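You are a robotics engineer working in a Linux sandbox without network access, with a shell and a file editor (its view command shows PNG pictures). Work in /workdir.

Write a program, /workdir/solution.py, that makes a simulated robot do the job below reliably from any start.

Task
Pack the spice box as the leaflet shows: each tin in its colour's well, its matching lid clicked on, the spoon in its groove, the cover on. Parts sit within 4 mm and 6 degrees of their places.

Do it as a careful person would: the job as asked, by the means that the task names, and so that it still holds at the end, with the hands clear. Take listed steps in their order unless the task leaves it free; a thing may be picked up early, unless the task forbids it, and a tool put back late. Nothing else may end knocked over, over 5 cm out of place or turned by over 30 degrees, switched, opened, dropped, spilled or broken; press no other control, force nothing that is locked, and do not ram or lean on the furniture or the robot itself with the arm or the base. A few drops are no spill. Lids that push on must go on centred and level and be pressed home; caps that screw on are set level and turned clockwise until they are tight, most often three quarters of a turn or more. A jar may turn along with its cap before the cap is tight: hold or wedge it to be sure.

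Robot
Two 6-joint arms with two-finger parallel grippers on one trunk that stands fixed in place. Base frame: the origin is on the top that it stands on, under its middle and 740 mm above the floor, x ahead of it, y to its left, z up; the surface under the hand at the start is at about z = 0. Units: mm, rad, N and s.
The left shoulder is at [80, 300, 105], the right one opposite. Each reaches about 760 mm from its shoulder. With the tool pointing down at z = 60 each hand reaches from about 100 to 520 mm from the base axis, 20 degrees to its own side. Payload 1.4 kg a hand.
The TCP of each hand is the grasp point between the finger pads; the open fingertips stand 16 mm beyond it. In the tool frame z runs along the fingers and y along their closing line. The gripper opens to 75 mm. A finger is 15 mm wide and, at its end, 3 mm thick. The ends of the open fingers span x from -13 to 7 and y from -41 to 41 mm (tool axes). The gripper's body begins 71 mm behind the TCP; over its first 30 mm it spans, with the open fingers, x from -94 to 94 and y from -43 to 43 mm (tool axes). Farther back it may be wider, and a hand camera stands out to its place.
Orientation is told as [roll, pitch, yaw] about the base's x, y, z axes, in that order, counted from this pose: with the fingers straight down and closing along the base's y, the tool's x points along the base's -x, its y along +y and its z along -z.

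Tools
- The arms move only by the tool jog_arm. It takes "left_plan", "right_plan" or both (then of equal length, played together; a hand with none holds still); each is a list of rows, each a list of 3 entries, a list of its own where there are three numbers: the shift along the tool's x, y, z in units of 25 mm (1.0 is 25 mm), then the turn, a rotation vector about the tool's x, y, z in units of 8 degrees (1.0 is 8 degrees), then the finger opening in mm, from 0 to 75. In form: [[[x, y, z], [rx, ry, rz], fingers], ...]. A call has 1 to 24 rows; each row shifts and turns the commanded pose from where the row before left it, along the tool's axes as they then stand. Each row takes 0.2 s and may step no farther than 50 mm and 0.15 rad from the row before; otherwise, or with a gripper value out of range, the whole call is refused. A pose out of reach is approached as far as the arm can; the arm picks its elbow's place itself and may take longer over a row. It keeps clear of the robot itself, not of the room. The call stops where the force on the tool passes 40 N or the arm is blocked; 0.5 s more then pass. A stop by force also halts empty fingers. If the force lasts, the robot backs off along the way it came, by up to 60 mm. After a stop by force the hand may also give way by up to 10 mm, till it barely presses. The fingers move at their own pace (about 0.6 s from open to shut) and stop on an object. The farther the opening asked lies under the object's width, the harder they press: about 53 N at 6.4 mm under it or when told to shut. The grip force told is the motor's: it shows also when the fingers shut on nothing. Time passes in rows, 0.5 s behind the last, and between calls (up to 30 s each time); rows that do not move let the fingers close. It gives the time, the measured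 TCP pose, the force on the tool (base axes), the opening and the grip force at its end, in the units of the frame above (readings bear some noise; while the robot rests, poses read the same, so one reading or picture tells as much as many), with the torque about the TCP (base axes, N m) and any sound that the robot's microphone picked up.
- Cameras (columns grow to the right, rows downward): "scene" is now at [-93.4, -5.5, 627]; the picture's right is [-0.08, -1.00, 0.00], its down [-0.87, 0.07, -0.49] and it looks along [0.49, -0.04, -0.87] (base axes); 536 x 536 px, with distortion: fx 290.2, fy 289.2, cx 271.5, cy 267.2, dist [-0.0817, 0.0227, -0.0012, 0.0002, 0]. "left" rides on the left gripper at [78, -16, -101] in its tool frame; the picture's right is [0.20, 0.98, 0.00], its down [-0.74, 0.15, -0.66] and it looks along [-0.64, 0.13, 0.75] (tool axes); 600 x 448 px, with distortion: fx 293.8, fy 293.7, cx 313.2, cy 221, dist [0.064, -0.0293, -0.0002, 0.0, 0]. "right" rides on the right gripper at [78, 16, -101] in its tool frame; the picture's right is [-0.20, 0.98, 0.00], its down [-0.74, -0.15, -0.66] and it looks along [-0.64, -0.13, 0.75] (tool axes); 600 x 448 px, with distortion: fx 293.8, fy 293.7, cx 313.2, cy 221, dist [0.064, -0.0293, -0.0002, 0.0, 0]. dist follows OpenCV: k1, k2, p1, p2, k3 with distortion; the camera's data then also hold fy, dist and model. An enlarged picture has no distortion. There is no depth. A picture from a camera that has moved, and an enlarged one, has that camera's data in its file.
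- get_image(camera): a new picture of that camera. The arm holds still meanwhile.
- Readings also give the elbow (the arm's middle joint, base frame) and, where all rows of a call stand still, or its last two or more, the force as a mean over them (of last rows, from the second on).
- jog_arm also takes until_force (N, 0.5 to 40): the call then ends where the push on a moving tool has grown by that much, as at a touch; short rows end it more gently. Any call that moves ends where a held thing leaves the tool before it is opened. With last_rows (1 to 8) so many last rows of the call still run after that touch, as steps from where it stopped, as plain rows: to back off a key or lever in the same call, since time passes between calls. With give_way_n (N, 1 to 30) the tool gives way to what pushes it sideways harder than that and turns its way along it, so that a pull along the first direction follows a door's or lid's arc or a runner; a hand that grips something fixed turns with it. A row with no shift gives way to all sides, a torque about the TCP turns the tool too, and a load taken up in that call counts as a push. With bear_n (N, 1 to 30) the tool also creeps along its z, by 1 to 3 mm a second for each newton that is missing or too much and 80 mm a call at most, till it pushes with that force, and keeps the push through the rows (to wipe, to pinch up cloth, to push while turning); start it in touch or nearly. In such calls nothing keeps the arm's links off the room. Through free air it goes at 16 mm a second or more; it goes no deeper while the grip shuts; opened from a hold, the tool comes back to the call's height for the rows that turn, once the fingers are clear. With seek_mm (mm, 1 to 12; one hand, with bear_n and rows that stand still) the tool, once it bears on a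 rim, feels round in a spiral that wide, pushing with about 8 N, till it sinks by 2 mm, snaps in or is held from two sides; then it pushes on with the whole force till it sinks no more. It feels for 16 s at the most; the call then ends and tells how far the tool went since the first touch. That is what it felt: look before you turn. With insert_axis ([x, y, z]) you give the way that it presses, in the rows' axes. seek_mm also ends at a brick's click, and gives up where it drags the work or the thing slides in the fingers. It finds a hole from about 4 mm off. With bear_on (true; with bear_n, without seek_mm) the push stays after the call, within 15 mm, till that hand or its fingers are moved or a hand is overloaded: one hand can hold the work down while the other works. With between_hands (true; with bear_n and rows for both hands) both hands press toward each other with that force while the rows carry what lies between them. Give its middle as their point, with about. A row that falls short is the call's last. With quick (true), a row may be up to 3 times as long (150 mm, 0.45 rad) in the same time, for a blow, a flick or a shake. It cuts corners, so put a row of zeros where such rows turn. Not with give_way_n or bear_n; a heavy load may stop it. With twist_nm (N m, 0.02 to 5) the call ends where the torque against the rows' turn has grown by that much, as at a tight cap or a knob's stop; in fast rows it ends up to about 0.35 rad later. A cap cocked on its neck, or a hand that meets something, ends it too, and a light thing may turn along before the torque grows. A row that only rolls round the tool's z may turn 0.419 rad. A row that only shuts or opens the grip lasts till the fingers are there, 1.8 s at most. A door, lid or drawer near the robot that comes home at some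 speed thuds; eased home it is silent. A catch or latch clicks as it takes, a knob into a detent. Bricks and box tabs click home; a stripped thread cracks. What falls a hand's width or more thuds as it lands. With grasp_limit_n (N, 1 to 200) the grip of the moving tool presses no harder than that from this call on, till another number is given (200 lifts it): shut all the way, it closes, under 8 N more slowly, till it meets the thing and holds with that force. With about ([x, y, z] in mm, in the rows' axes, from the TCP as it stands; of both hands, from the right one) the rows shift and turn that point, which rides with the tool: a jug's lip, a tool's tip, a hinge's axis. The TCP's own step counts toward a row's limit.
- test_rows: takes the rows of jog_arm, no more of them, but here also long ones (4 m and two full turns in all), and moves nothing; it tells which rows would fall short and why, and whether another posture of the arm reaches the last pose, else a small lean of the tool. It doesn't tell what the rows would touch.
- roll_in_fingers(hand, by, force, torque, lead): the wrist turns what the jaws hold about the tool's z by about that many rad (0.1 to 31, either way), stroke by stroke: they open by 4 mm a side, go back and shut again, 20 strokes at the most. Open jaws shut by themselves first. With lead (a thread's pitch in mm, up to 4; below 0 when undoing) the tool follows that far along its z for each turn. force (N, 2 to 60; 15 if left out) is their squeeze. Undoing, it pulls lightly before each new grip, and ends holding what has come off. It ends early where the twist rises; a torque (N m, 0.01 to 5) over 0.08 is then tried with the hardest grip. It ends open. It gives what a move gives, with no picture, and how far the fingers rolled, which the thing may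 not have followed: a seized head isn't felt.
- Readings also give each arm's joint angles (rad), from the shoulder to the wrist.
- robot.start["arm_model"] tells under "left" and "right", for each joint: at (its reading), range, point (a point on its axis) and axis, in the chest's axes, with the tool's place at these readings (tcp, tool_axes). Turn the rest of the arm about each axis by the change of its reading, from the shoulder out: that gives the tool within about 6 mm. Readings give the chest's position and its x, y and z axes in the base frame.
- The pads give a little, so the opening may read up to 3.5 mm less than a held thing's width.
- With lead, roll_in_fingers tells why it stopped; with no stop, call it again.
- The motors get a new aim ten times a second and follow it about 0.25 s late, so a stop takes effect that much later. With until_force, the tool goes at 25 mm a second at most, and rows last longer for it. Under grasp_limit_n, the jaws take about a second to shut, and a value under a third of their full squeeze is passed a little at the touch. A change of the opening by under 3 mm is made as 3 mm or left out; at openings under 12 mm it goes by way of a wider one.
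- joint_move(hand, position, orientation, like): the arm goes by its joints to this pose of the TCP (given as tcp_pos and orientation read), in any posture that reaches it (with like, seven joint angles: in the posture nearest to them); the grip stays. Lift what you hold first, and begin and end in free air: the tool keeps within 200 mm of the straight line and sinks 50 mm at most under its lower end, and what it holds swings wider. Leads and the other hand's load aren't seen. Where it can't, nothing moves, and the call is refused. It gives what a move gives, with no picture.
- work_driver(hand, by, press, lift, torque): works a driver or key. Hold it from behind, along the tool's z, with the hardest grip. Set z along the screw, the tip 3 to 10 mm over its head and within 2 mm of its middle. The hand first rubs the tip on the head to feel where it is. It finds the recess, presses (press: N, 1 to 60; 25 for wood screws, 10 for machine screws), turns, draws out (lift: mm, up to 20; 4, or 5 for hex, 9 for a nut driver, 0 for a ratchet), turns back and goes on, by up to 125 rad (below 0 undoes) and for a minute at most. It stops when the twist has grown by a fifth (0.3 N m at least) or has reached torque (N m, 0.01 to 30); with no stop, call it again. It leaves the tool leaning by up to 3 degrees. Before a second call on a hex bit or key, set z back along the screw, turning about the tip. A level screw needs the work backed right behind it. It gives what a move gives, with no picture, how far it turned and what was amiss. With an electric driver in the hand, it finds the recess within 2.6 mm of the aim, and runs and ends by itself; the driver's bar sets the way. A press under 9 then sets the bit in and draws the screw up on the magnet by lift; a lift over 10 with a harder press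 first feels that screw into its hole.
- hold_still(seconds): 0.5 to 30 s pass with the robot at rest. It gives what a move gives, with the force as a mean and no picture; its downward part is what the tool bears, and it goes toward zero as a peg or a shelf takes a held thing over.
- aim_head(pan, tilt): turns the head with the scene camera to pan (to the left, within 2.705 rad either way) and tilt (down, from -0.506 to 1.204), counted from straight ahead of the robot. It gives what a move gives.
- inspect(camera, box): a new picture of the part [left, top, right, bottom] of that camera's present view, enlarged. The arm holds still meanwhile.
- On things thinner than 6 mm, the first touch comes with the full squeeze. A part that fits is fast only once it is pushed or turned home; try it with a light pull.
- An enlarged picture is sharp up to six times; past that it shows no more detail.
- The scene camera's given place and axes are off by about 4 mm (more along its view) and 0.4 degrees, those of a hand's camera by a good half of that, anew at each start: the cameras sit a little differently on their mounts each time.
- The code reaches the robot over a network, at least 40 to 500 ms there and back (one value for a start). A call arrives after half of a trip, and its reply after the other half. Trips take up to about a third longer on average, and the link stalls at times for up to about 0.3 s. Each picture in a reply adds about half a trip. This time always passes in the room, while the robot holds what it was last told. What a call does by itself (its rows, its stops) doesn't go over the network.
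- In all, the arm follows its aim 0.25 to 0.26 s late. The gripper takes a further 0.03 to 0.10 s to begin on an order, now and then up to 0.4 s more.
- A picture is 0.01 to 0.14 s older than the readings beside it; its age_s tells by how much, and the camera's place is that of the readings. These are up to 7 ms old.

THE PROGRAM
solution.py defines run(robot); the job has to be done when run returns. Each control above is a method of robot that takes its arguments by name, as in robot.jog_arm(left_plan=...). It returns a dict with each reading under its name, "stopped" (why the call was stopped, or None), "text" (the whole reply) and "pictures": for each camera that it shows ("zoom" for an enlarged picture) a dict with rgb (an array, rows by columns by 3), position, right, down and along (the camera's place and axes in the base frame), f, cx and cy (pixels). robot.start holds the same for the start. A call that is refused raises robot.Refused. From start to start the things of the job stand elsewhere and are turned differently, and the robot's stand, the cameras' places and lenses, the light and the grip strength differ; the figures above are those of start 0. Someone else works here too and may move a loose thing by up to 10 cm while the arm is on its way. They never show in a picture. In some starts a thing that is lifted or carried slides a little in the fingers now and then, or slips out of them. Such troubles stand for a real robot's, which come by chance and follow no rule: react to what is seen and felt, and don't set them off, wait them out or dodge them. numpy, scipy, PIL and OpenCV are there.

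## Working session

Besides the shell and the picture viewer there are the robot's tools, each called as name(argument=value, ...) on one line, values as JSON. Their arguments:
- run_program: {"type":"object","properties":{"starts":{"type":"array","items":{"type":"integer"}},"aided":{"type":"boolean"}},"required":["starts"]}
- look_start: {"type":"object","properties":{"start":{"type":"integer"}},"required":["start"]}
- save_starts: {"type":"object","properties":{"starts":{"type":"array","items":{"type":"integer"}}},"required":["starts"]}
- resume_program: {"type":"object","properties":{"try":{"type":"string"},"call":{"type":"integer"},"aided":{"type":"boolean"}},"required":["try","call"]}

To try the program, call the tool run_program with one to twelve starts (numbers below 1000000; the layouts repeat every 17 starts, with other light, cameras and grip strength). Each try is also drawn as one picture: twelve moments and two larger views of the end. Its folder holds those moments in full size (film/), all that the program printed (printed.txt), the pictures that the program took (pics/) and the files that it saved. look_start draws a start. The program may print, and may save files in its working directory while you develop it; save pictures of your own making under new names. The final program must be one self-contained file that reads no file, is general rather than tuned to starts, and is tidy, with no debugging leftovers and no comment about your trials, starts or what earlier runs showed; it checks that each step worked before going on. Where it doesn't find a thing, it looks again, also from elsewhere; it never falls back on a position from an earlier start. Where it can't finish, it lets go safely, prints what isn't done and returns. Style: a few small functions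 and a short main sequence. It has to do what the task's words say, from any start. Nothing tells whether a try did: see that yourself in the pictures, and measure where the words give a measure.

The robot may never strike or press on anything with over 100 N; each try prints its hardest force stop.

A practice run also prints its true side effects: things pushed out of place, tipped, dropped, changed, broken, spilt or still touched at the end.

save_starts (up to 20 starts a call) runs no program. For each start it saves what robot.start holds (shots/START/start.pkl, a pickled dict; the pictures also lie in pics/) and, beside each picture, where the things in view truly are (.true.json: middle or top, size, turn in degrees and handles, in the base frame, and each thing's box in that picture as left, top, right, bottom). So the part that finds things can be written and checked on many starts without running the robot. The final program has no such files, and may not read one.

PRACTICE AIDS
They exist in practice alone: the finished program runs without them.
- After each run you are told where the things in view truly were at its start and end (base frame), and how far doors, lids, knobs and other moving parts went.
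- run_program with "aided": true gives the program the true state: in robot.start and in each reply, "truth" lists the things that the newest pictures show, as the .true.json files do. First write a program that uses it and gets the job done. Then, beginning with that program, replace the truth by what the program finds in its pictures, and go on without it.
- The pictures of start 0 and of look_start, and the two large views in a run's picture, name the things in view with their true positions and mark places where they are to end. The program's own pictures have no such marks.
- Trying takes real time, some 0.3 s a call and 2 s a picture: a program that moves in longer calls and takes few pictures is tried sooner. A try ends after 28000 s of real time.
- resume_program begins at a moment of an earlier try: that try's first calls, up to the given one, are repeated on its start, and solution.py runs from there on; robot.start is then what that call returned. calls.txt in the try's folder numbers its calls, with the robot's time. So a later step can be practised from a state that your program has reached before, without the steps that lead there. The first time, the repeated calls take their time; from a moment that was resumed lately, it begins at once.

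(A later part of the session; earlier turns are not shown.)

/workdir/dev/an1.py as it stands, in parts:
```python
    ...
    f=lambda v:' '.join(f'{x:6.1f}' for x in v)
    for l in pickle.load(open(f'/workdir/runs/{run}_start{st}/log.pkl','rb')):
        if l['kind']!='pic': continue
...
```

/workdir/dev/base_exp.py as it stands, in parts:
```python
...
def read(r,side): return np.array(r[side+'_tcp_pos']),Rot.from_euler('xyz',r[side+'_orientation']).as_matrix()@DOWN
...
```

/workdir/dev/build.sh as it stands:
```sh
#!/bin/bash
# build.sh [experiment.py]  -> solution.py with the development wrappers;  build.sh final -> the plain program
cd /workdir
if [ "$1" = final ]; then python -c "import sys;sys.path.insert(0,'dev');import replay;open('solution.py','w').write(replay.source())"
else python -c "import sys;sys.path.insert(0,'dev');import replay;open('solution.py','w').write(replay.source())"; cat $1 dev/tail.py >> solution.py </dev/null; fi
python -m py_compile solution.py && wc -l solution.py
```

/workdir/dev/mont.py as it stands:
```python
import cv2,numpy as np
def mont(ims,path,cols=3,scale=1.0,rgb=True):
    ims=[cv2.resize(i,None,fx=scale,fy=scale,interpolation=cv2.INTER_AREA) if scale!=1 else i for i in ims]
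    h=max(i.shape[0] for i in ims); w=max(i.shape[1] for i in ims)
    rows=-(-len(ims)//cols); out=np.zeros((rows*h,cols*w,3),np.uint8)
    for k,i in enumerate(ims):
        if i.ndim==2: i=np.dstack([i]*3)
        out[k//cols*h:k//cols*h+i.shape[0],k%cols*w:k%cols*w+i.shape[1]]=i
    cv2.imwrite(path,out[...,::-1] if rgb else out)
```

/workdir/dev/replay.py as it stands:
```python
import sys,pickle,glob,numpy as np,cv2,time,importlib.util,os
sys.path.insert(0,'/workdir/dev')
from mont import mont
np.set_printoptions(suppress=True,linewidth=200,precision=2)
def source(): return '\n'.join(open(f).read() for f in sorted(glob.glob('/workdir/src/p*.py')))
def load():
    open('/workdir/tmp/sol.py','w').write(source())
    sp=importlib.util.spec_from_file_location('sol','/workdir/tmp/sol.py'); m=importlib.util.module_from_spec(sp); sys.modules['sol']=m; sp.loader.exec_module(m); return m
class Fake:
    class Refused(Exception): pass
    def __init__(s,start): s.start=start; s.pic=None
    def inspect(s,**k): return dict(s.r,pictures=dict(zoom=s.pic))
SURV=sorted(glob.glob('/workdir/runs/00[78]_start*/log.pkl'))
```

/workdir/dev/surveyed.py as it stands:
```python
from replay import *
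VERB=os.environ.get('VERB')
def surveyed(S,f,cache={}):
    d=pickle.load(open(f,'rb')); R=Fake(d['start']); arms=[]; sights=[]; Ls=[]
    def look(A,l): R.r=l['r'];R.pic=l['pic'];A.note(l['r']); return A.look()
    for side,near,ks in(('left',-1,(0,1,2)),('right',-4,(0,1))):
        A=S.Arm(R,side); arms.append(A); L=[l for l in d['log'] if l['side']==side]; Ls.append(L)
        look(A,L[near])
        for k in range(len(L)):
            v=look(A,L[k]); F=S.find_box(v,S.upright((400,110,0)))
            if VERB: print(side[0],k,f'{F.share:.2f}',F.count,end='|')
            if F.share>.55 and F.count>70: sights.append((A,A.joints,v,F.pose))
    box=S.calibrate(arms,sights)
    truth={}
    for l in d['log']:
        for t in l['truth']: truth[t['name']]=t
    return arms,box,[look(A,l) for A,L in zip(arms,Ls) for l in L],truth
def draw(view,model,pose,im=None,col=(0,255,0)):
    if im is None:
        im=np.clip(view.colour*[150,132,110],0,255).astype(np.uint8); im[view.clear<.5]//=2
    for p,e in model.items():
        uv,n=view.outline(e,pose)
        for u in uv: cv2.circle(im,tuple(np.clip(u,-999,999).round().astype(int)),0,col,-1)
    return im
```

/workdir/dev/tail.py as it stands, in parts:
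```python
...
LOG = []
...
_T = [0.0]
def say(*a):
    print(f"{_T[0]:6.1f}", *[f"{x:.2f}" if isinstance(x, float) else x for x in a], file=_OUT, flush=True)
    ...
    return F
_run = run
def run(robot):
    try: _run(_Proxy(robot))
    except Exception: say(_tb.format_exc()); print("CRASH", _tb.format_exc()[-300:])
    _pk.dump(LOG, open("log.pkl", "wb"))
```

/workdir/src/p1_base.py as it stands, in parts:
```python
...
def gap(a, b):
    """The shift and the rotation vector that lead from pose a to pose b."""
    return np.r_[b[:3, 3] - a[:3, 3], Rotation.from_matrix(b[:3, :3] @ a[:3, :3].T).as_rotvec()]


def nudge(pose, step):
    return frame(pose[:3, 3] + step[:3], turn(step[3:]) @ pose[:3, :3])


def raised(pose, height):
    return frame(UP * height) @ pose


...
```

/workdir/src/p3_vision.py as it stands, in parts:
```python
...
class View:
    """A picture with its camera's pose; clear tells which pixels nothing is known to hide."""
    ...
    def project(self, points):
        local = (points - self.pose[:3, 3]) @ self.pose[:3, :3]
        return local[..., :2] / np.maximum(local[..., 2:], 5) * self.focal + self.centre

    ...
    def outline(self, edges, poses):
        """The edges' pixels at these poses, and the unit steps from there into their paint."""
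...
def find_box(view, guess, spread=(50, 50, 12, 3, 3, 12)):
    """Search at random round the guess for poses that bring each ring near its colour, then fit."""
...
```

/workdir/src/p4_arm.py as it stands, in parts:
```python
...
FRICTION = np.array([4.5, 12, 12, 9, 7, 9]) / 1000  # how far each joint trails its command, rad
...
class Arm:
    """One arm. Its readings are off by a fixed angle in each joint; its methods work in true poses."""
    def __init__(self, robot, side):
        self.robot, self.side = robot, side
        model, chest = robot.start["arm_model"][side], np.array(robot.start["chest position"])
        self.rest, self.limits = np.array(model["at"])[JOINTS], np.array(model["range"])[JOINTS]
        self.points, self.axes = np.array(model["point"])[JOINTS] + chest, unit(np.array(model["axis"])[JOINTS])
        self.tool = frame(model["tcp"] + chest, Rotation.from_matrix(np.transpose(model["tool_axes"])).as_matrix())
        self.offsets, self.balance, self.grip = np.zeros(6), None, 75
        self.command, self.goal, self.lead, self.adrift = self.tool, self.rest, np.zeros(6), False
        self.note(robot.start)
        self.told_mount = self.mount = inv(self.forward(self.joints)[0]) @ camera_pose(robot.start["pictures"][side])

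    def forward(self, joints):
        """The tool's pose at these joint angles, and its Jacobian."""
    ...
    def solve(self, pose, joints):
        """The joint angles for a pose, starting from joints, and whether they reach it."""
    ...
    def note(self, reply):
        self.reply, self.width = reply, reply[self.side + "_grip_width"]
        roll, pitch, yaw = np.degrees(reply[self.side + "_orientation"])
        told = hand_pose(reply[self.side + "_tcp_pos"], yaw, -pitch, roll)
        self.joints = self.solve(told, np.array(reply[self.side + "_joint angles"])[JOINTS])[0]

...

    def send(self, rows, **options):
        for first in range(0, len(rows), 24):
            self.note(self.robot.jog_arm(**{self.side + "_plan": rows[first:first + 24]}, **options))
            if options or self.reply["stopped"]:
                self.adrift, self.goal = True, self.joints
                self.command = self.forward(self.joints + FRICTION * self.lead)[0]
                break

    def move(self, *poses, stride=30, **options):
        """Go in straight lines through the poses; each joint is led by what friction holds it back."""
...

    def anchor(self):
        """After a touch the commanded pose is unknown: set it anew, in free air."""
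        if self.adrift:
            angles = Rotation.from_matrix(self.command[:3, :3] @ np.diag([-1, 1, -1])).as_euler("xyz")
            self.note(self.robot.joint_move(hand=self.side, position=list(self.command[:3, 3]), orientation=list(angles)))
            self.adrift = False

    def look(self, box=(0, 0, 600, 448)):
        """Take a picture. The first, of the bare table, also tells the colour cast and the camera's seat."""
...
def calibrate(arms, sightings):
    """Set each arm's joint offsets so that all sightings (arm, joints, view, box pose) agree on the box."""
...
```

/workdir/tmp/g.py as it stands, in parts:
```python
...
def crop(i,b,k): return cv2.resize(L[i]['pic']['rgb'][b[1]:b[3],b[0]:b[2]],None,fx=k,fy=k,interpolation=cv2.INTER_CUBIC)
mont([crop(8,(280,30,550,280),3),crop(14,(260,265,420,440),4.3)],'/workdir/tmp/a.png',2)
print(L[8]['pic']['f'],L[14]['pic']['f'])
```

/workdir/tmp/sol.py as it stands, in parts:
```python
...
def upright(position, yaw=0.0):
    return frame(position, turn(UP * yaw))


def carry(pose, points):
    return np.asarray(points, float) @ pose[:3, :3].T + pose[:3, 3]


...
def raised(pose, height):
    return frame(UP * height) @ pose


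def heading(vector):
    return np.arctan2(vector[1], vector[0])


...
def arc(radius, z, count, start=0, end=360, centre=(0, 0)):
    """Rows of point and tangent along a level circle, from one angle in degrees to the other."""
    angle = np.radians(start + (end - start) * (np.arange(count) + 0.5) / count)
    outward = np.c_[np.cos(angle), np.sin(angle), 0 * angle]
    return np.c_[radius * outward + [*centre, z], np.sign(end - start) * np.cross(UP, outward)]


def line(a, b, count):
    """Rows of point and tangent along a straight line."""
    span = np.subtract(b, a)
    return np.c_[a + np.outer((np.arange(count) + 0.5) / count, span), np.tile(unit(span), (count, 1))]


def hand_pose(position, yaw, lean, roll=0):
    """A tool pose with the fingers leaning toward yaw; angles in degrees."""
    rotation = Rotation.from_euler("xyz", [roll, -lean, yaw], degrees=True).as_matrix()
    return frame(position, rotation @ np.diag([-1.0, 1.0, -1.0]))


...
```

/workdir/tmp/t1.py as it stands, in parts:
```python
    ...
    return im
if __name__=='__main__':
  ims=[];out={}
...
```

run_program(starts=[3,9])

```text
start 3: the program ran to its end; ended at 105 s after 123 calls; force stops 0; side effects: none; picture: runs/009_start3/film.png
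truly, at the start (base frame, mm): spice box middle [396.0, 108.0, 14.0], turned -89.0 degrees; yellow turmeric tin middle [347.0, 273.0, 20.0], turned -90.0 degrees; black pepper tin middle [340.0, -391.0, 20.0], turned -85.0 degrees; red chilli tin middle [442.0, 385.0, 20.0], turned -114.0 degrees; green fennel tin middle [228.0, 280.0, 20.0], turned -110.0 degrees; white salt tin middle [407.0, -388.0, 20.0], turned -93.0 degrees; brown cumin tin middle [359.0, 370.0, 20.0], turned -103.0 degrees; orange sambar tin middle [218.0, -366.0, 20.0], turned -99.0 degrees; purple mustard tin middle [442.0, 290.0, 20.0], turned -76.0 degrees; blue dal tin middle [241.0, 380.0, 20.0], turned -99.0 degrees; spice spoon middle [560.0, 170.0, 10.0], turned -76.0 degrees; spice box cover middle [399.0, -238.0, 40.0], turned -88.0 degrees; yellow tin lid middle [184.0, 207.0, 12.0], turned 12.0 degrees; black tin lid middle [491.0, -72.0, 12.0], turned 22.0 degrees; red tin lid middle [512.0, 273.0, 12.0], turned 0.0 degrees; green tin lid middle [102.0, -107.0, 12.0], turned 34.0 degrees
truly, at the end (base frame, mm): spice box middle [396.0, 108.0, 14.0], turned -89.0 degrees; yellow turmeric tin middle [472.0, 170.0, 28.0], turned -102.0 degrees; black pepper tin middle [340.0, -391.0, 20.0], turned -85.0 degrees; red chilli tin middle [474.0, 49.0, 28.0], turned -157.0 degrees; green fennel tin middle [228.0, 280.0, 20.0], turned -110.0 degrees; white salt tin middle [407.0, -388.0, 20.0], turned -93.0 degrees; brown cumin tin middle [359.0, 370.0, 20.0], turned -103.0 degrees; orange sambar tin middle [218.0, -366.0, 20.0], turned -99.0 degrees; purple mustard tin middle [442.0, 290.0, 20.0], turned -76.0 degrees; blue dal tin middle [241.0, 380.0, 20.0], turned -99.0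 degrees; spice spoon middle [560.0, 170.0, 10.0], turned -76.0 degrees; spice box cover middle [399.0, -238.0, 40.0], turned -88.0 degrees; yellow tin lid middle [184.0, 207.0, 12.0], turned 12.0 degrees; black tin lid middle [491.0, -72.0, 12.0], turned 22.0 degrees; red tin lid middle [474.0, 49.0, 53.0], turned -26.0 degrees; green tin lid middle [102.0, -107.0, 12.0], turned 34.0 degrees

start 9: the program ran to its end; ended at 101 s after 123 calls; force stops 0; side effects: none; picture: runs/009_start9/film.png
truly, at the start (base frame, mm): spice box middle [402.0, 110.0, 14.0], turned -96.0 degrees; yellow turmeric tin middle [350.0, 286.0, 20.0], turned -91.0 degrees; black pepper tin middle [341.0, -416.0, 20.0], turned -92.0 degrees; red chilli tin middle [445.0, 371.0, 20.0], turned -90.0 degrees; green fennel tin middle [235.0, 289.0, 20.0], turned -101.0 degrees; white salt tin middle [435.0, -397.0, 20.0], turned -87.0 degrees; brown cumin tin middle [350.0, 351.0, 20.0], turned -73.0 degrees; orange sambar tin middle [214.0, -276.0, 20.0], turned -72.0 degrees; purple mustard tin middle [427.0, 294.0, 20.0], turned -92.0 degrees; blue dal tin middle [221.0, 366.0, 20.0], turned -74.0 degrees; spice spoon middle [599.0, 173.0, 10.0], turned -70.0 degrees; spice box cover middle [396.0, -221.0, 40.0], turned -83.0 degrees; yellow tin lid middle [197.0, 179.0, 12.0], turned -4.0 degrees; black tin lid middle [508.0, -50.0, 12.0], turned -7.0 degrees; red tin lid middle [504.0, 275.0, 12.0], turned 1.0 degrees; green tin lid middle [105.0, -74.0, 12.0], turned 13.0 degrees
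truly, at the end (base frame, mm): spice box middle [402.0, 110.0, 14.0], turned -96.0 degrees; yellow turmeric tin middle [485.0, 161.0, 28.0], turned -106.0 degrees; black pepper tin middle [341.0, -416.0, 20.0], turned -92.0 degrees; red chilli tin middle [473.0, 41.0, 28.0], turned -132.0 degrees; green fennel tin middle [235.0, 289.0, 20.0], turned -101.0 degrees; white salt tin middle [435.0, -397.0, 20.0], turned -87.0 degrees; brown cumin tin middle [350.0, 351.0, 20.0], turned -73.0 degrees; orange sambar tin middle [214.0, -276.0, 20.0], turned -72.0 degrees; purple mustard tin middle [427.0, 294.0, 20.0], turned -92.0 degrees; spice spoon middle [599.0, 173.0, 10.0], turned -70.0 degrees; spice box cover middle [396.0, -221.0, 40.0], turned -83.0 degrees; yellow tin lid middle [197.0, 179.0, 12.0], turned -4.0 degrees; black tin lid middle [508.0, -50.0, 12.0], turned -7.0 degrees; red tin lid middle [473.0, 41.0, 53.0], turned -30.0 degrees; green tin lid middle [105.0, -74.0, 12.0], turned 13.0 degrees; white tin lid middle [520.0, 359.0, 12.0], turned -5.0 degrees
```

```bash
cd /workdir && cut -c1-330 runs/009_start3/out.txt | sed 's/  */ /g'; cat > dev/show.py <<'E'
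# show.py run ids... : overlays of logged fits
import sys; sys.path.insert(0,'/workdir/dev')
from replay import *
def views(run):
    S=load(); out=[]
    for l in pickle.load(open(glob.glob(f'/workdir/runs/{run}')[0]+'/log.pkl','rb')):
        l['pic']['rgb']=cv2.imdecode(l['pic']['rgb'],1); out.append(l)
    return S,out
def overlay(S,l,fits=None):
    v=S.View(l['pic'],l['pose'],l['balance']); im=l['pic']['rgb'].copy()
    for f in (l['fits'] if fits is None else fits):
        for p,e in f['model'].items():
            for u in v.outline(e,f['pose'])[0]: cv2.circle(im,tuple(np.clip(u,-999,999).round().astype(int)),1,(0,255,0) if f['share']>.5 else (255,0,255),-1)
    return im
if __name__=='__main__':
    S,L=views(sys.argv[1]); ims=[]
    if len(sys.argv)==2: print(' '.join(f"{i}:{l['t']:.0f}" for i,l in enumerate(L))); sys.exit()
    for a in sys.argv[2:]:
        if a.startswith('t'): t=float(a[1:]); i=int(np.argmin([abs(l['t']-t)-1e-6*k for k,l in enumerate(L)]))
        else: i=int(a)
        im=overlay(S,L[i]); cv2.putText(im,f"{i} t{L[i]['t']:.0f}",(4,20),0,.7,(255,255,255),2); ims.append(im)
    n=len(ims); mont(ims,'/workdir/tmp/a.png',2 if n in(2,4) else 3 if n<=9 else 4,1 if n<=4 else .8 if n<=9 else .65)
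E
python dev/show.py 009_start3
```

```text
 5.0 box 0.98 247
 6.8 box 1.00 278
 9.9 box 0.96 241
 13.2 box 0.96 218
 13.2 box [384.6 104.11 0.1 ] [-0.23 -0.27 0.7 1.84 -1.38 -0.56]
 19.2 [435.9 379.76 -3.62] [337.71 268.96 -1.58] [505.89 267.75 -5.59] [173.44 202.16 -4.22]
 22.8 hover [433.83 383.12 -1.11] 0.77 80 0.50716174
 22.8 hover zoom [432.86 382.97 -0.57] 0.70 73
 24.4 down [432.74 382.92 -0.53] 0.70 73 err [-0.18 -0.55 1.69]
 26.2 shut 42.50 55.70 [-0.55 -1.45 -0.34]
 26.2 held [434.46 381.78 -1.04] [-0.48 -0.21] 0.76 61
 27.6 lifted [ 7.26 -0.2 42.12] [ 7.72 -0.18 41.7 ] [-0.02 -0.07] 0.78 63 err [-1.85 -1.05 -2.41]
 31.0 align [ 7.33 -0.17 42. ] [-0.58 0.13] 0.80 64 box 0.92 36 [ 0.95 -0.6 0.9 ] off [-2.82 1.01 42.44]
 32.0 align [ 7.13 -0.24 42.29] [ 0.45 -0.19] 0.74 60 box 0.92 36 [ 1.45 -0.01 0.3 ] off [-3.69 0.32 31.33]
 33.1 align [ 7.78 -0.52 41.68] [ 1. -0.66] 0.73 59 box 0.87 34 [2.09 0.75 0.76] off [-4.23 1.17 28.45]
 34.5 ins 24 [-0.48 1.63 21.48] [0.8, -1.2, 0.3]
 35.9 ins 15 [-0.89 1.71 10.36] [1.0, -0.7, -0.2]
 37.2 ins 6 [-0.59 1.51 8.76] [0.6, -0.6, 6.1]
 38.2 ins 3 [-0.82 1.69 8.36] [-0.6, -0.2, 6.2]
 40.8 seated [-1.41 2.36 10.02] [0.27 0.87] 1.00
 44.1 hover [338.58 270.76 -1.62] 0.79 82 0.5927585
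 44.1 hover zoom [337.56 270.83 -1.13] 0.64 67
 45.8 down [337.13 270.89 -1.13] 0.69 72 err [-1.09 -0.37 0.39]
 47.5 shut 42.70 54.80 [-1. -0.8 0.04]
 47.5 held [339.06 269.82 -1.39] [-0.52 0.41] 0.79 64
 48.8 lifted [ 7.05 -0.41 42.37] [ 6.62 0.07 42.83] [-0.42 0.09] 0.65 53 err [-1.97 0.37 -1.79]
 51.0 align [ 8.36 -0.55 40.9 ] [ 0.98 -0.19] 0.56 45 box 0.89 56 [-0.11 0.5 0.65] off [-3.1 2.2 37.85]
 52.0 align [ 8.42 -0.54 40.82] [ 0.47 -0.47] 0.57 46 box 0.88 56 [0.04 0.84 0.86] off [-1.77 3.01 30.68]
 53.1 align [ 8.55 -0.59 40.7 ] [ 0.53 -0.56] 0.61 49 box 0.92 58 [0.14 1.07 0.82] off [-1.99 3.31 29.7 ]
 54.5 ins 24 [-0.34 2.65 22.86] [0.3, -0.4, 0.4]
 55.8 ins 15 [-0.66 2.53 14.82] [-0.4, 0.3, -0.9]
 57.2 ins 6 [-0.36 1.72 8.1 ] [0.8, 0.0, 2.5]
 58.2 ins 3 [0.04 1.81 7.84] [0.2, 0.5, 5.3]
 60.7 seated [0.18 1.7 9.43] [0.18 0.68] 1.00
 63.3 hover [505.2 271.22 -3.79] 0.96 67 0.8469176
 63.3 hover zoom [505.24 271.2 -3.23] 0.90 63
 64.9 down [504.64 271.03 -1.9 ] 0.53 31 err [-0.55 0.02 1.37]
 66.2 shut 13.90 55.80 [-0.29 -0.42 1.37]
 66.2 held [505.41 270.75 -2.42] [-0.34 0.16] 0.58 34
 67.7 lifted [ 5.75 -0.34 29.48] [ 5.94 -0.24 29.33] [0.56 0.32] 0.76 45 err [-1.34 0.65 -3.18]
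 70.3 align [ 6.12 -0.29 29.06] [-0.16 -0.07] 0.63 37 tin 1.00 26 [-1.28 -2.47 -0.35] off [ 1.67 3.5 22.28]
 71.9 ins 6 [-0.41 0.79 7.54] [-0.16 0.72 7.34] [-0.08 0.11] [0.7, -1.1, -1.0]
 72.9 ins 3 [-0.64 1.03 3.66] [-0.35 1.02 3.45] [ 0.11 -0.11] [1.6, -0.2, 0.1]
 73.9 ins 0 [-0.53 1.02 1.1 ] [-0.26 1.02 0.84] [ 0.23 -0.36] [1.7, 0.7, -0.5]
 74.9 ins -3 [-0.12 0.78 -1.55] [ 0.82 0.59 -2.18] [-0.29 0.71] [0.4, -0.7, 0.9]
 75.8 ins -6 [ 1.68 -0.51 -3.59] [ 2.75 -0.79 -4.34] [-1.24 1.16] [1.7, -1.1, 0.7]
 78.6 > 90 jog_arm {'bear_n': 28, 'insert_axis': [np.float64(0.3473404304948942), np.float64(-0.006600583500381985), np.float64(0.9377158725547288)]} {'heard': 'snap'}
 78.6 t: 78.6 | left_tcp_pos: [470.8, 42.6, 71.0] | left_orientation: [0.024, -0.452, -0.548] | left_wrist_force: [-2.7, 1.5, 17.4] | left_mean force: [-1.01, 0.87, 11.49] | left_moment: [0.14, 0.48, -0.02] | left_grip_width: 14.5 | left_grasp_force: 55.9 | left_joint angles: [0.571, 0.595, 0.0, 1.285, 0.81, 1.604, 0.019] | lef
 78.6 pressed [ 4.12 -2.18 -12.37] [ 4.49 -2.06 -12.98] [-3.03 1.85]
 80.6 > 92 jog_arm {} {'left hand out of reach, approached as far as the arm can': "row 1 (row 1: the arm can't take that pose from this posture; short by 0.0 mm and 0.052 rad)"}
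 82.6 left [ 4.52 -0.63 -10.82] [-2.9 0.82] 0.67
 86.0 > 96 jog_arm {} {'left hand out of reach, approached as far as the arm can': "row 13 (row 13: the arm would meet the robot's body; short by 9.0 mm and 0.0 rad)"}
 86.0 hover [174.17 202.36 -3.68] 0.97 68 0.8824976
 86.0 hover zoom [174.63 202.47 -3.14] 0.90 52
 87.2 > 99 jog_arm {} {'left hand out of reach, approached as far as the arm can': "row 1 (row 1: the arm would meet the robot's body; short by 16.0 mm and 0.017 rad)"}
 87.2 down [173.7 202.94 -1.89] 1.00 31 err [-2.37 0.56 82.13]
 88.4 shut 0.00 43.90 [-1.95 0.33 82.11]
 88.4 held [173.46 203.08 -1.58] [0.92 0.18] 1.00 31
 89.8 lifted [ 33. 0.83 104.57] [ 33. 0.83 104.57] [0.84 0.28] 0.00 0 err [-1.67 0.09 81.93]
 92.5 > 105 jog_arm {} {'left hand out of reach, approached as far as the arm can': 'row 10 (row 10: joint 4 at its end (1 is at the shoulder); short by 28.0 mm and 0.035 rad)'}
 92.5 align [ 31.5 1.19 104.05] [-1.64 0.2 ] 0.22 7 tin 0.00 0 [0. 0. 0.] off [-51.68 6.02 100.8 ]
 94.2 ins 6 [-53.54 7.01 83.57] [-52.28 6.9 84.7 ] [-0.72 -0.19] [-0.6, 0.3, -1.0]
 95.2 ins 3 [-53.18 6.93 81.88] [-51.48 8.44 83.11] [-0.51 -0.69] [0.6, -0.3, 1.1]
 96.2 ins 0 [-53.6 7.16 77.06] [-53.79 6.81 76.94] [ 0.12 -0.17] [1.7, -1.0, 1.8]
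 97.2 ins -3 [-53.78 7.19 74.44] [-54.78 8.23 73.41] [ 0.49 -0.59] [1.6, -1.6, 0.9]
 98.2 ins -6 [-53.42 7.14 71.54] [-53.39 8.03 71.89] [ 0.58 -0.87] [1.9, -1.5, 2.6]
 100.9 t: 100.9 | left_tcp_pos: [415.0, 173.6, 172.6] | left_orientation: [0.025, -0.391, -0.377] | left_wrist_force: [2.3, -0.1, 0.3] | left_mean force: [1.99, -0.63, 1.26] | left_moment: [0.01, 0.01, 0.0] | left_grip_width: 0.0 | left_grasp_force: 43.1 | left_joint angles: [0.351, 0.222, 0.0, 1.393, 1.134, 1.585, -0.024] | lef
 100.9 pressed [-50.61 6.98 11.14] [-50.25 7.53 11.4 ] [ 0.04 -0.1 ]
 103.9 left [-50.25 7.53 11.4 ] [ 0.04 -0.1 ] 0.00
0:3 1:3 2:5 3:7 4:10 5:13 6:15 7:16 8:19 9:23 10:23 11:24 12:26 13:28 14:31 15:32 16:33 17:34 18:36 19:37 20:38 21:41 22:44 23:44 24:46 25:48 26:49 27:51 28:52 29:53 30:54 31:56 32:57 33:58 34:61 35:63 36:63 37:65 38:66 39:68 40:70 41:72 42:73 43:74 44:75 45:76 46:79 47:83 48:86 49:86 50:87 51:88 52:90 53:92 54:94 55:95 56:96 57:97 58:98 59:101 60:104
```

```bash
cd /workdir
python dev/show.py 009_start3 11 12 14 16 20 21 27 37 39 40 43 46
```

```text
(no output)
```

View /workdir/tmp/a.png

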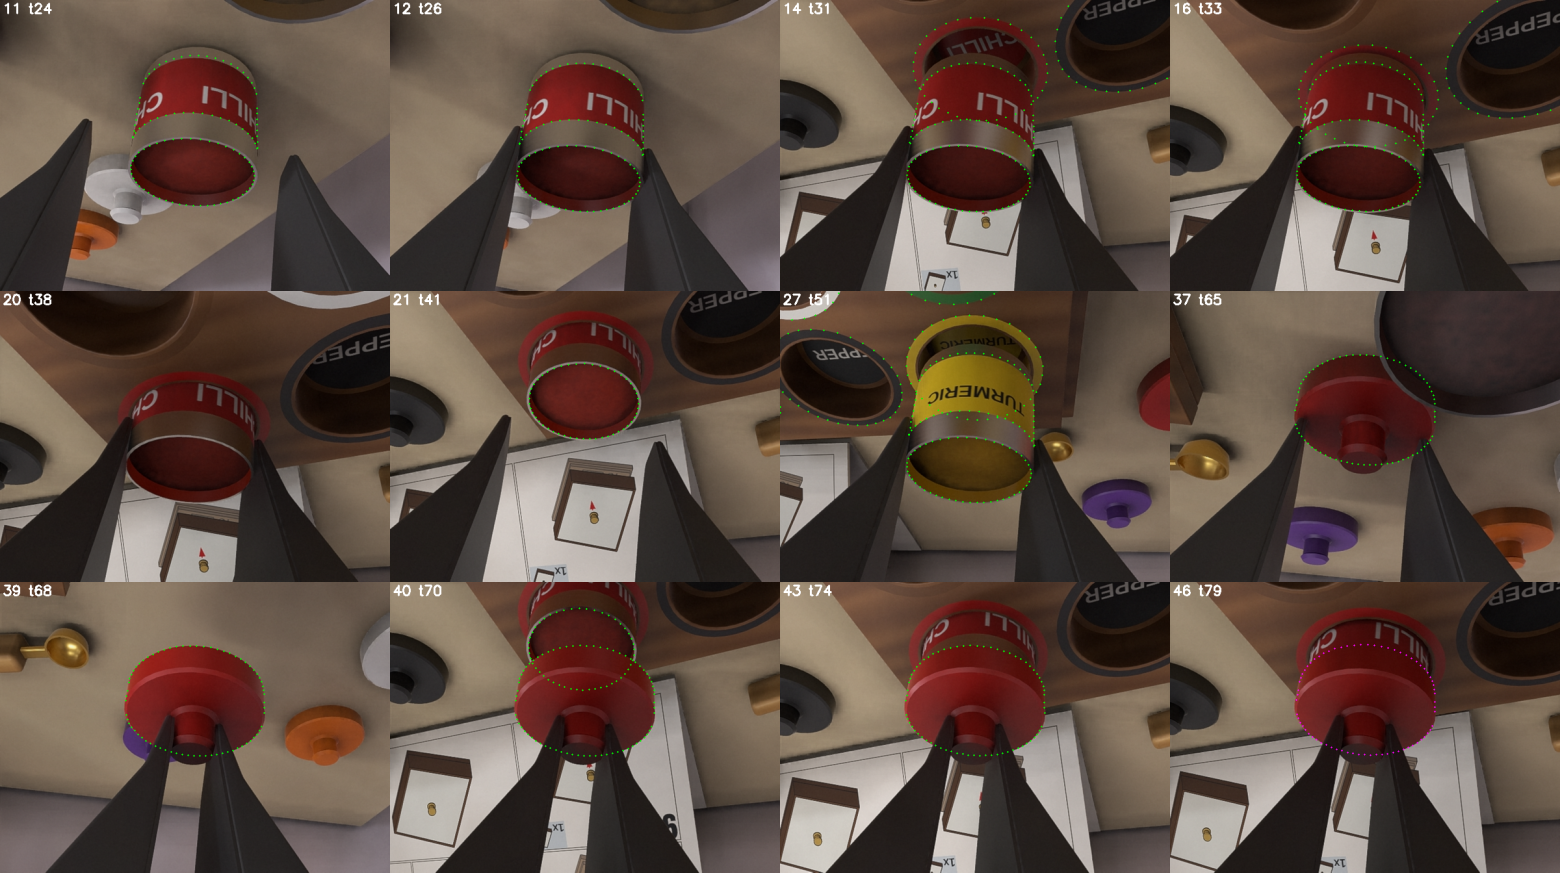

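```bash
cd /workdir && cat > dev/e2.py <<'E'
def run(robot):
    L=Arm(robot,'left'); R=Arm(robot,'right'); S=[]
    for A,poses in ((L,[((170,130,180),-58,5),((330,200,170),-20,10),((340,110,170),0,15),((400,150,150),-60,20),((300,330,200),5,10)]),
                    (R,[((150,-170,180),55,5),((330,-20,160),15,15),((340,40,160),50,20),((420,20,150),60,30),((300,-200,180),30,10)])):
        A.move(raised(A.pose,40))
        for p,yaw,lean in poses:
            A.move(hand_pose(p,yaw,lean)); v=A.look(); F=find_box(v,upright((400,110,0))); say('box',F.share,F.count)
            if F.share>.7 and F.count>90: S.append((A,A.joints,v,F.pose))
    box=calibrate([L,R],S); say('box',box[:3,3],np.degrees(heading(box[:3,0])),np.degrees(L.offsets),np.degrees(R.offsets))
    tr={t['name']:t for t in robot.start['truth']}; tr.update({t['name']:t for t in robot.truth})
    P=lambda t:upright((*t['centre'][:2],0),np.radians(t['yaw']))
    T=box@inv(P(tr['spice box'])@upright((0,0,0),np.pi/2)); sp=T@P(tr['spice spoon']); cv=T@P(tr['spice box cover'])@upright((0,0,0),np.pi/2)
    LOG[0]['poses']=dict(box=box,spoon=sp,cover=cv)
    Z=(163,20,463,244)
    def go(A,p,yaw,lean,roll=0,z=(None,)):
        A.move(hand_pose(p,yaw,lean,roll))
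        for b in z: A.look(*([b] if b else [])); say(len(LOG)-1,A.side,np.array(p),yaw,lean)
    s=sp[:3,3]; c=cv[:3,3]; b=box[:3,3]
    go(L,(400,250,160),-10,20,z=()); go(L,s+[-45,20,100],-15,25,z=(Z,)); go(L,s+[-25,25,85],-75,35,-20,z=(Z,))
    go(L,(400,250,160),-10,20,z=()); go(L,b+[-92,10,100],-90,30,z=(None,)); go(L,b+[-100,-20,90],0,15,z=(None,));go(L,b+[-120,150,70],-45,30,z=(None,)); go(L,(300,330,170),5,10,z=())
    go(R,c+[-60,-40,150],30,20); go(R,c+[0,0,130],45,35); go(R,c+[-5,-5,105],45,35,z=(None,(163,70,463,294)))
    go(R,c+[-110,130,130],-30,25); go(R,c+[-110,100,95],-30,35); go(R,(300,-200,180),30,10,z=())
E
dev/build.sh dev/e2.py
```

```text
482 solution.py
```

run_program(starts=[3], aided=true)

```text
start 3: the program ran to its end; ended at 32 s after 26 calls; force stops 0; side effects: none; picture: runs/010_start3/film.png
truly, at the start (base frame, mm): spice box middle [396.0, 108.0, 14.0], turned -89.0 degrees; yellow turmeric tin middle [347.0, 273.0, 20.0], turned -90.0 degrees; black pepper tin middle [340.0, -391.0, 20.0], turned -85.0 degrees; red chilli tin middle [442.0, 385.0, 20.0], turned -114.0 degrees; green fennel tin middle [228.0, 280.0, 20.0], turned -110.0 degrees; white salt tin middle [407.0, -388.0, 20.0], turned -93.0 degrees; brown cumin tin middle [359.0, 370.0, 20.0], turned -103.0 degrees; orange sambar tin middle [218.0, -366.0, 20.0], turned -99.0 degrees; purple mustard tin middle [442.0, 290.0, 20.0], turned -76.0 degrees; blue dal tin middle [241.0, 380.0, 20.0], turned -99.0 degrees; spice spoon middle [560.0, 170.0, 10.0], turned -76.0 degrees; spice box cover middle [399.0, -238.0, 40.0], turned -88.0 degrees; yellow tin lid middle [184.0, 207.0, 12.0], turned 12.0 degrees; black tin lid middle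 [491.0, -72.0, 12.0], turned 22.0 degrees; red tin lid middle [512.0, 273.0, 12.0], turned 0.0 degrees; green tin lid middle [102.0, -107.0, 12.0], turned 34.0 degrees
truly, at the end (base frame, mm): spice box middle [396.0, 108.0, 14.0], turned -89.0 degrees; yellow turmeric tin middle [347.0, 273.0, 20.0], turned -90.0 degrees; black pepper tin middle [340.0, -391.0, 20.0], turned -85.0 degrees; red chilli tin middle [442.0, 385.0, 20.0], turned -114.0 degrees; green fennel tin middle [228.0, 280.0, 20.0], turned -110.0 degrees; white salt tin middle [407.0, -388.0, 20.0], turned -93.0 degrees; brown cumin tin middle [359.0, 370.0, 20.0], turned -103.0 degrees; orange sambar tin middle [218.0, -366.0, 20.0], turned -99.0 degrees; purple mustard tin middle [442.0, 290.0, 20.0], turned -76.0 degrees; blue dal tin middle [241.0, 380.0, 20.0], turned -99.0 degrees; spice spoon middle [560.0, 170.0, 10.0], turned -76.0 degrees; spice box cover middle [399.0, -238.0, 40.0], turned -88.0 degrees; yellow tin lid middle [184.0, 207.0, 12.0], turned 12.0 degrees; black tin lid middle [491.0, -72.0, 12.0], turned 22.0 degrees; red tin lid middle [512.0, 273.0, 12.0], turned 0.0 degrees; green tin lid middle [102.0, -107.0, 12.0], turned 34.0 degrees
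CRASH all
    r = getattr(s._r, name)(**k); s.n += 1
           ~~~~~~~~~~~~^^
Refused: row 11 steps farther than a row can; nothing moved
```

```bash
cd /workdir && python - <<'E'
s=open('src/p1_base.py').read()
s=s.replace('''def raised(''','''def between(a, b, stride, angle):
    """Poses from just after a up to b, at most stride and angle apart."""
    way = gap(a, b)
    count = int(max(norm(way[:3]) / stride, norm(way[3:]) / angle)) + 1
    return [nudge(a, way * k / count) for k in range(1, count + 1)]


def raised(''')
open('src/p1_base.py','w').write(s)
s=open('src/p4_arm.py').read()
s=s.replace("        self.command, self.goal, self.lead, self.adrift = self.tool, self.rest, np.zeros(6), False\n","        self.command, self.adrift, self.trail = self.tool, False, 0.75 * np.array([-FRICTION, FRICTION])\n")
a=s.index('    def send('); b=s.index('    def anchor')
s=s[:a]+'''    def rows(self, commands):
        rows, last = [], self.command
        for command in commands:
            for pose in between(last, command, 45, 0.14):
                step, last = gap(np.eye(4), inv(last) @ pose), pose
                rows.append([list(step[:3] / 25), list(np.degrees(step[3:]) / 8), self.grip])
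        return rows

    def allows(self, *poses):
        """Whether the robot would go through these poses without meeting itself."""
        goals = [self.solve(pose, self.joints)[0] - self.offsets for pose in poses]
        commands = [self.command] + [self.forward(goal)[0] for goal in goals]
        steps = [gap(np.eye(4), inv(a) @ b) for a, b in zip(commands, commands[1:])]
        rows = [[list(step[:3] / 25), list(np.degrees(step[3:]) / 8), self.grip] for step in steps]
        return "would fall short" not in self.robot.test_rows(**{self.side + "_plan": rows})["text"]

    def send(self, rows, **options):
        """Play rows; tells whether they all ran as given."""
        for first in range(0, len(rows), 24):
            self.note(self.robot.jog_arm(**{self.side + "_plan": rows[first:first + 24]}, **options))
            cut = self.reply["stopped"] or "out of reach" in self.reply["text"]
            if cut or options:
                self.adrift, self.command = True, self.forward(self.joints)[0]
                return not cut
        return True

    def move(self, *poses, stride=30, touch=False):
        """Go in straight lines through the poses, leading each joint by what it is known to trail."""
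        goal = turned = self.joints
        start, way, commands = self.pose, np.zeros(6), []
        for end in poses:
            for pose in between(start, end, stride, 0.1):
                goal = self.solve(pose, goal + self.offsets)[0] - self.offsets
                way = np.clip(way + (goal - turned) / 0.002, -1, 1)
                lead = np.where(way > 0, way * self.trail[1], -way * self.trail[0])
                turned = goal
                commands.append(self.forward(goal + lead)[0])
            start = end
        rows, self.command = self.rows(commands), commands[-1]
        done = self.send(rows)
        if done and not touch and not self.adrift:
            self.trail += 0.5 * (np.array([way == -1, way == 1]) * np.clip(goal - self.joints, -0.01, 0.01))
        self.dbg = way, goal - self.joints, lead
        return done

    def stay(self, rows, grip=None, **options):
        self.grip = self.grip if grip is None else grip
        return self.send([[[0, 0, 0], [0, 0, 0], self.grip]] * rows, **options)

'''+s[b:]
open('src/p4_arm.py','w').write(s)
s=open('dev/tail.py').read()
s=s.replace('_run = run','''_move = Arm.move
MOVES = []
def _mv(s, *p, **k):
    r = _move(s, *p, **k); MOVES.append((s.side, _T[0], *s.dbg, gap(p[-1], s.pose), s.width, k)); return r
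Arm.move = _mv
_run = run''').replace('    _pk.dump(LOG','    _pk.dump(MOVES, open("moves.pkl", "wb")); _pk.dump(LOG')
open('dev/tail.py','w').write(s)
E
dev/build.sh dev/e2.py
```

```text
516 solution.py
```

run_program(starts=[3], aided=true)

```text
start 3: the program ran to its end; ended at 65 s after 47 calls; force stops 0; side effects: none; picture: runs/011_start3/film.png
truly, at the start (base frame, mm): spice box middle [396.0, 108.0, 14.0], turned -89.0 degrees; yellow turmeric tin middle [347.0, 273.0, 20.0], turned -90.0 degrees; black pepper tin middle [340.0, -391.0, 20.0], turned -85.0 degrees; red chilli tin middle [442.0, 385.0, 20.0], turned -114.0 degrees; green fennel tin middle [228.0, 280.0, 20.0], turned -110.0 degrees; white salt tin middle [407.0, -388.0, 20.0], turned -93.0 degrees; brown cumin tin middle [359.0, 370.0, 20.0], turned -103.0 degrees; orange sambar tin middle [218.0, -366.0, 20.0], turned -99.0 degrees; purple mustard tin middle [442.0, 290.0, 20.0], turned -76.0 degrees; blue dal tin middle [241.0, 380.0, 20.0], turned -99.0 degrees; spice spoon middle [560.0, 170.0, 10.0], turned -76.0 degrees; spice box cover middle [399.0, -238.0, 40.0], turned -88.0 degrees; yellow tin lid middle [184.0, 207.0, 12.0], turned 12.0 degrees; black tin lid middle [491.0, -72.0, 12.0], turned 22.0 degrees; red tin lid middle [512.0, 273.0, 12.0], turned 0.0 degrees; green tin lid middle [102.0, -107.0, 12.0], turned 34.0 degrees
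truly, at the end (base frame, mm): spice box middle [396.0, 108.0, 14.0], turned -89.0 degrees; yellow turmeric tin middle [347.0, 273.0, 20.0], turned -90.0 degrees; black pepper tin middle [340.0, -391.0, 20.0], turned -85.0 degrees; red chilli tin middle [442.0, 385.0, 20.0], turned -114.0 degrees; green fennel tin middle [228.0, 280.0, 20.0], turned -110.0 degrees; white salt tin middle [407.0, -388.0, 20.0], turned -93.0 degrees; brown cumin tin middle [359.0, 370.0, 20.0], turned -103.0 degrees; orange sambar tin middle [218.0, -366.0, 20.0], turned -99.0 degrees; purple mustard tin middle [442.0, 290.0, 20.0], turned -76.0 degrees; blue dal tin middle [241.0, 380.0, 20.0], turned -99.0 degrees; spice spoon middle [560.0, 170.0, 10.0], turned -76.0 degrees; spice box cover middle [399.0, -238.0, 40.0], turned -88.0 degrees; yellow tin lid middle [184.0, 207.0, 12.0], turned 12.0 degrees; black tin lid middle [491.0, -72.0, 12.0], turned 22.0 degrees; red tin lid middle [512.0, 273.0, 12.0], turned 0.0 degrees; green tin lid middle [102.0, -107.0, 12.0], turned 34.0 degrees
```

```bash
cd /workdir && cut -c1-200 runs/011_start3/out.txt | sed 's/  */ /g' | tail -n +11; cat > tmp/w.py <<'E'
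import sys; sys.path.insert(0,'dev')
from show import *
S,L=views('011_start3'); P=L[0]['poses']
def wire(v,im,T,segs,col):
    for a,b in segs:
        e=S.line(a,b,60)[:,:3]; X=S.carry(T,e); ok=((X-v.pose[:3,3])@v.pose[:3,2])>10
        for u in v.project(X)[ok]: cv2.circle(im,tuple(np.clip(u,-999,999).round().astype(int)),0,col,-1)
def rect(x0,x1,y0,y1,z): c=[(x0,y0,z),(x1,y0,z),(x1,y1,z),(x0,y1,z)]; return list(zip(c,c[1:]+c[:1]))
def circ(r,z,c=(0,0)): p=S.arc(r,z,8,centre=c)[:,:3]; return [(a,a+.01) for a in S.arc(r,z,40,centre=c)[:,:3]]
if __name__=='__main__':
  ims=[]
  for i in range(12,len(L)):
    l=L[i]; v=S.View(l['pic'],l['pose'],l['balance']); im=l['pic']['rgb'].copy()
    wire(v,im,P['box'],rect(-114.5,114.5,-97,97,28)+rect(-121,121,-104,104,0)+rect(-105,-79,-58,58,28),(0,255,0))
    wire(v,im,P['cover'],rect(-121,121,-104,104,60)+rect(-121,121,-104,104,0)+circ(11,80),(0,255,255))
    wire(v,im,P['spoon'],rect(-14,51,-8,8,16)+circ(10.5,19,(-40.5,0)),(255,0,255))
    cv2.putText(im,str(i),(4,20),0,.7,(255,255,255),2); ims.append(im)
  mont(ims,'tmp/a.png',3,1)
E
python tmp/w.py
```

```text
 27.8 box [384.84 109.12 -3.82] 1.50 [-0.53 0.7 0.37 2.19 -1.02 -0.14] [ 0.35 0.81 -0.43 1. -1.25 2.59]
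 32.3 12 left [503.27 192.54 93.57] -15 25
 35.8 13 left [523.27 197.54 78.57] -75 35
 43.0 14 left [292.84 119.12 96.18] -90 30
 47.0 15 left [284.84 89.12 86.18] 0 15
 49.5 16 left [264.84 259.12 66.18] -45 30
 53.8 17 right [ 330.86 -276.85 146.13] 30 20
 55.5 18 right [ 390.86 -236.85 126.13] 45 35
 56.4 19 right [ 385.86 -241.85 101.13] 45 35
 56.4 20 right [ 385.86 -241.85 101.13] 45 35
 60.1 21 right [ 280.86 -106.85 126.13] -30 25
 61.4 22 right [ 280.86 -136.85 91.13] -30 35
```

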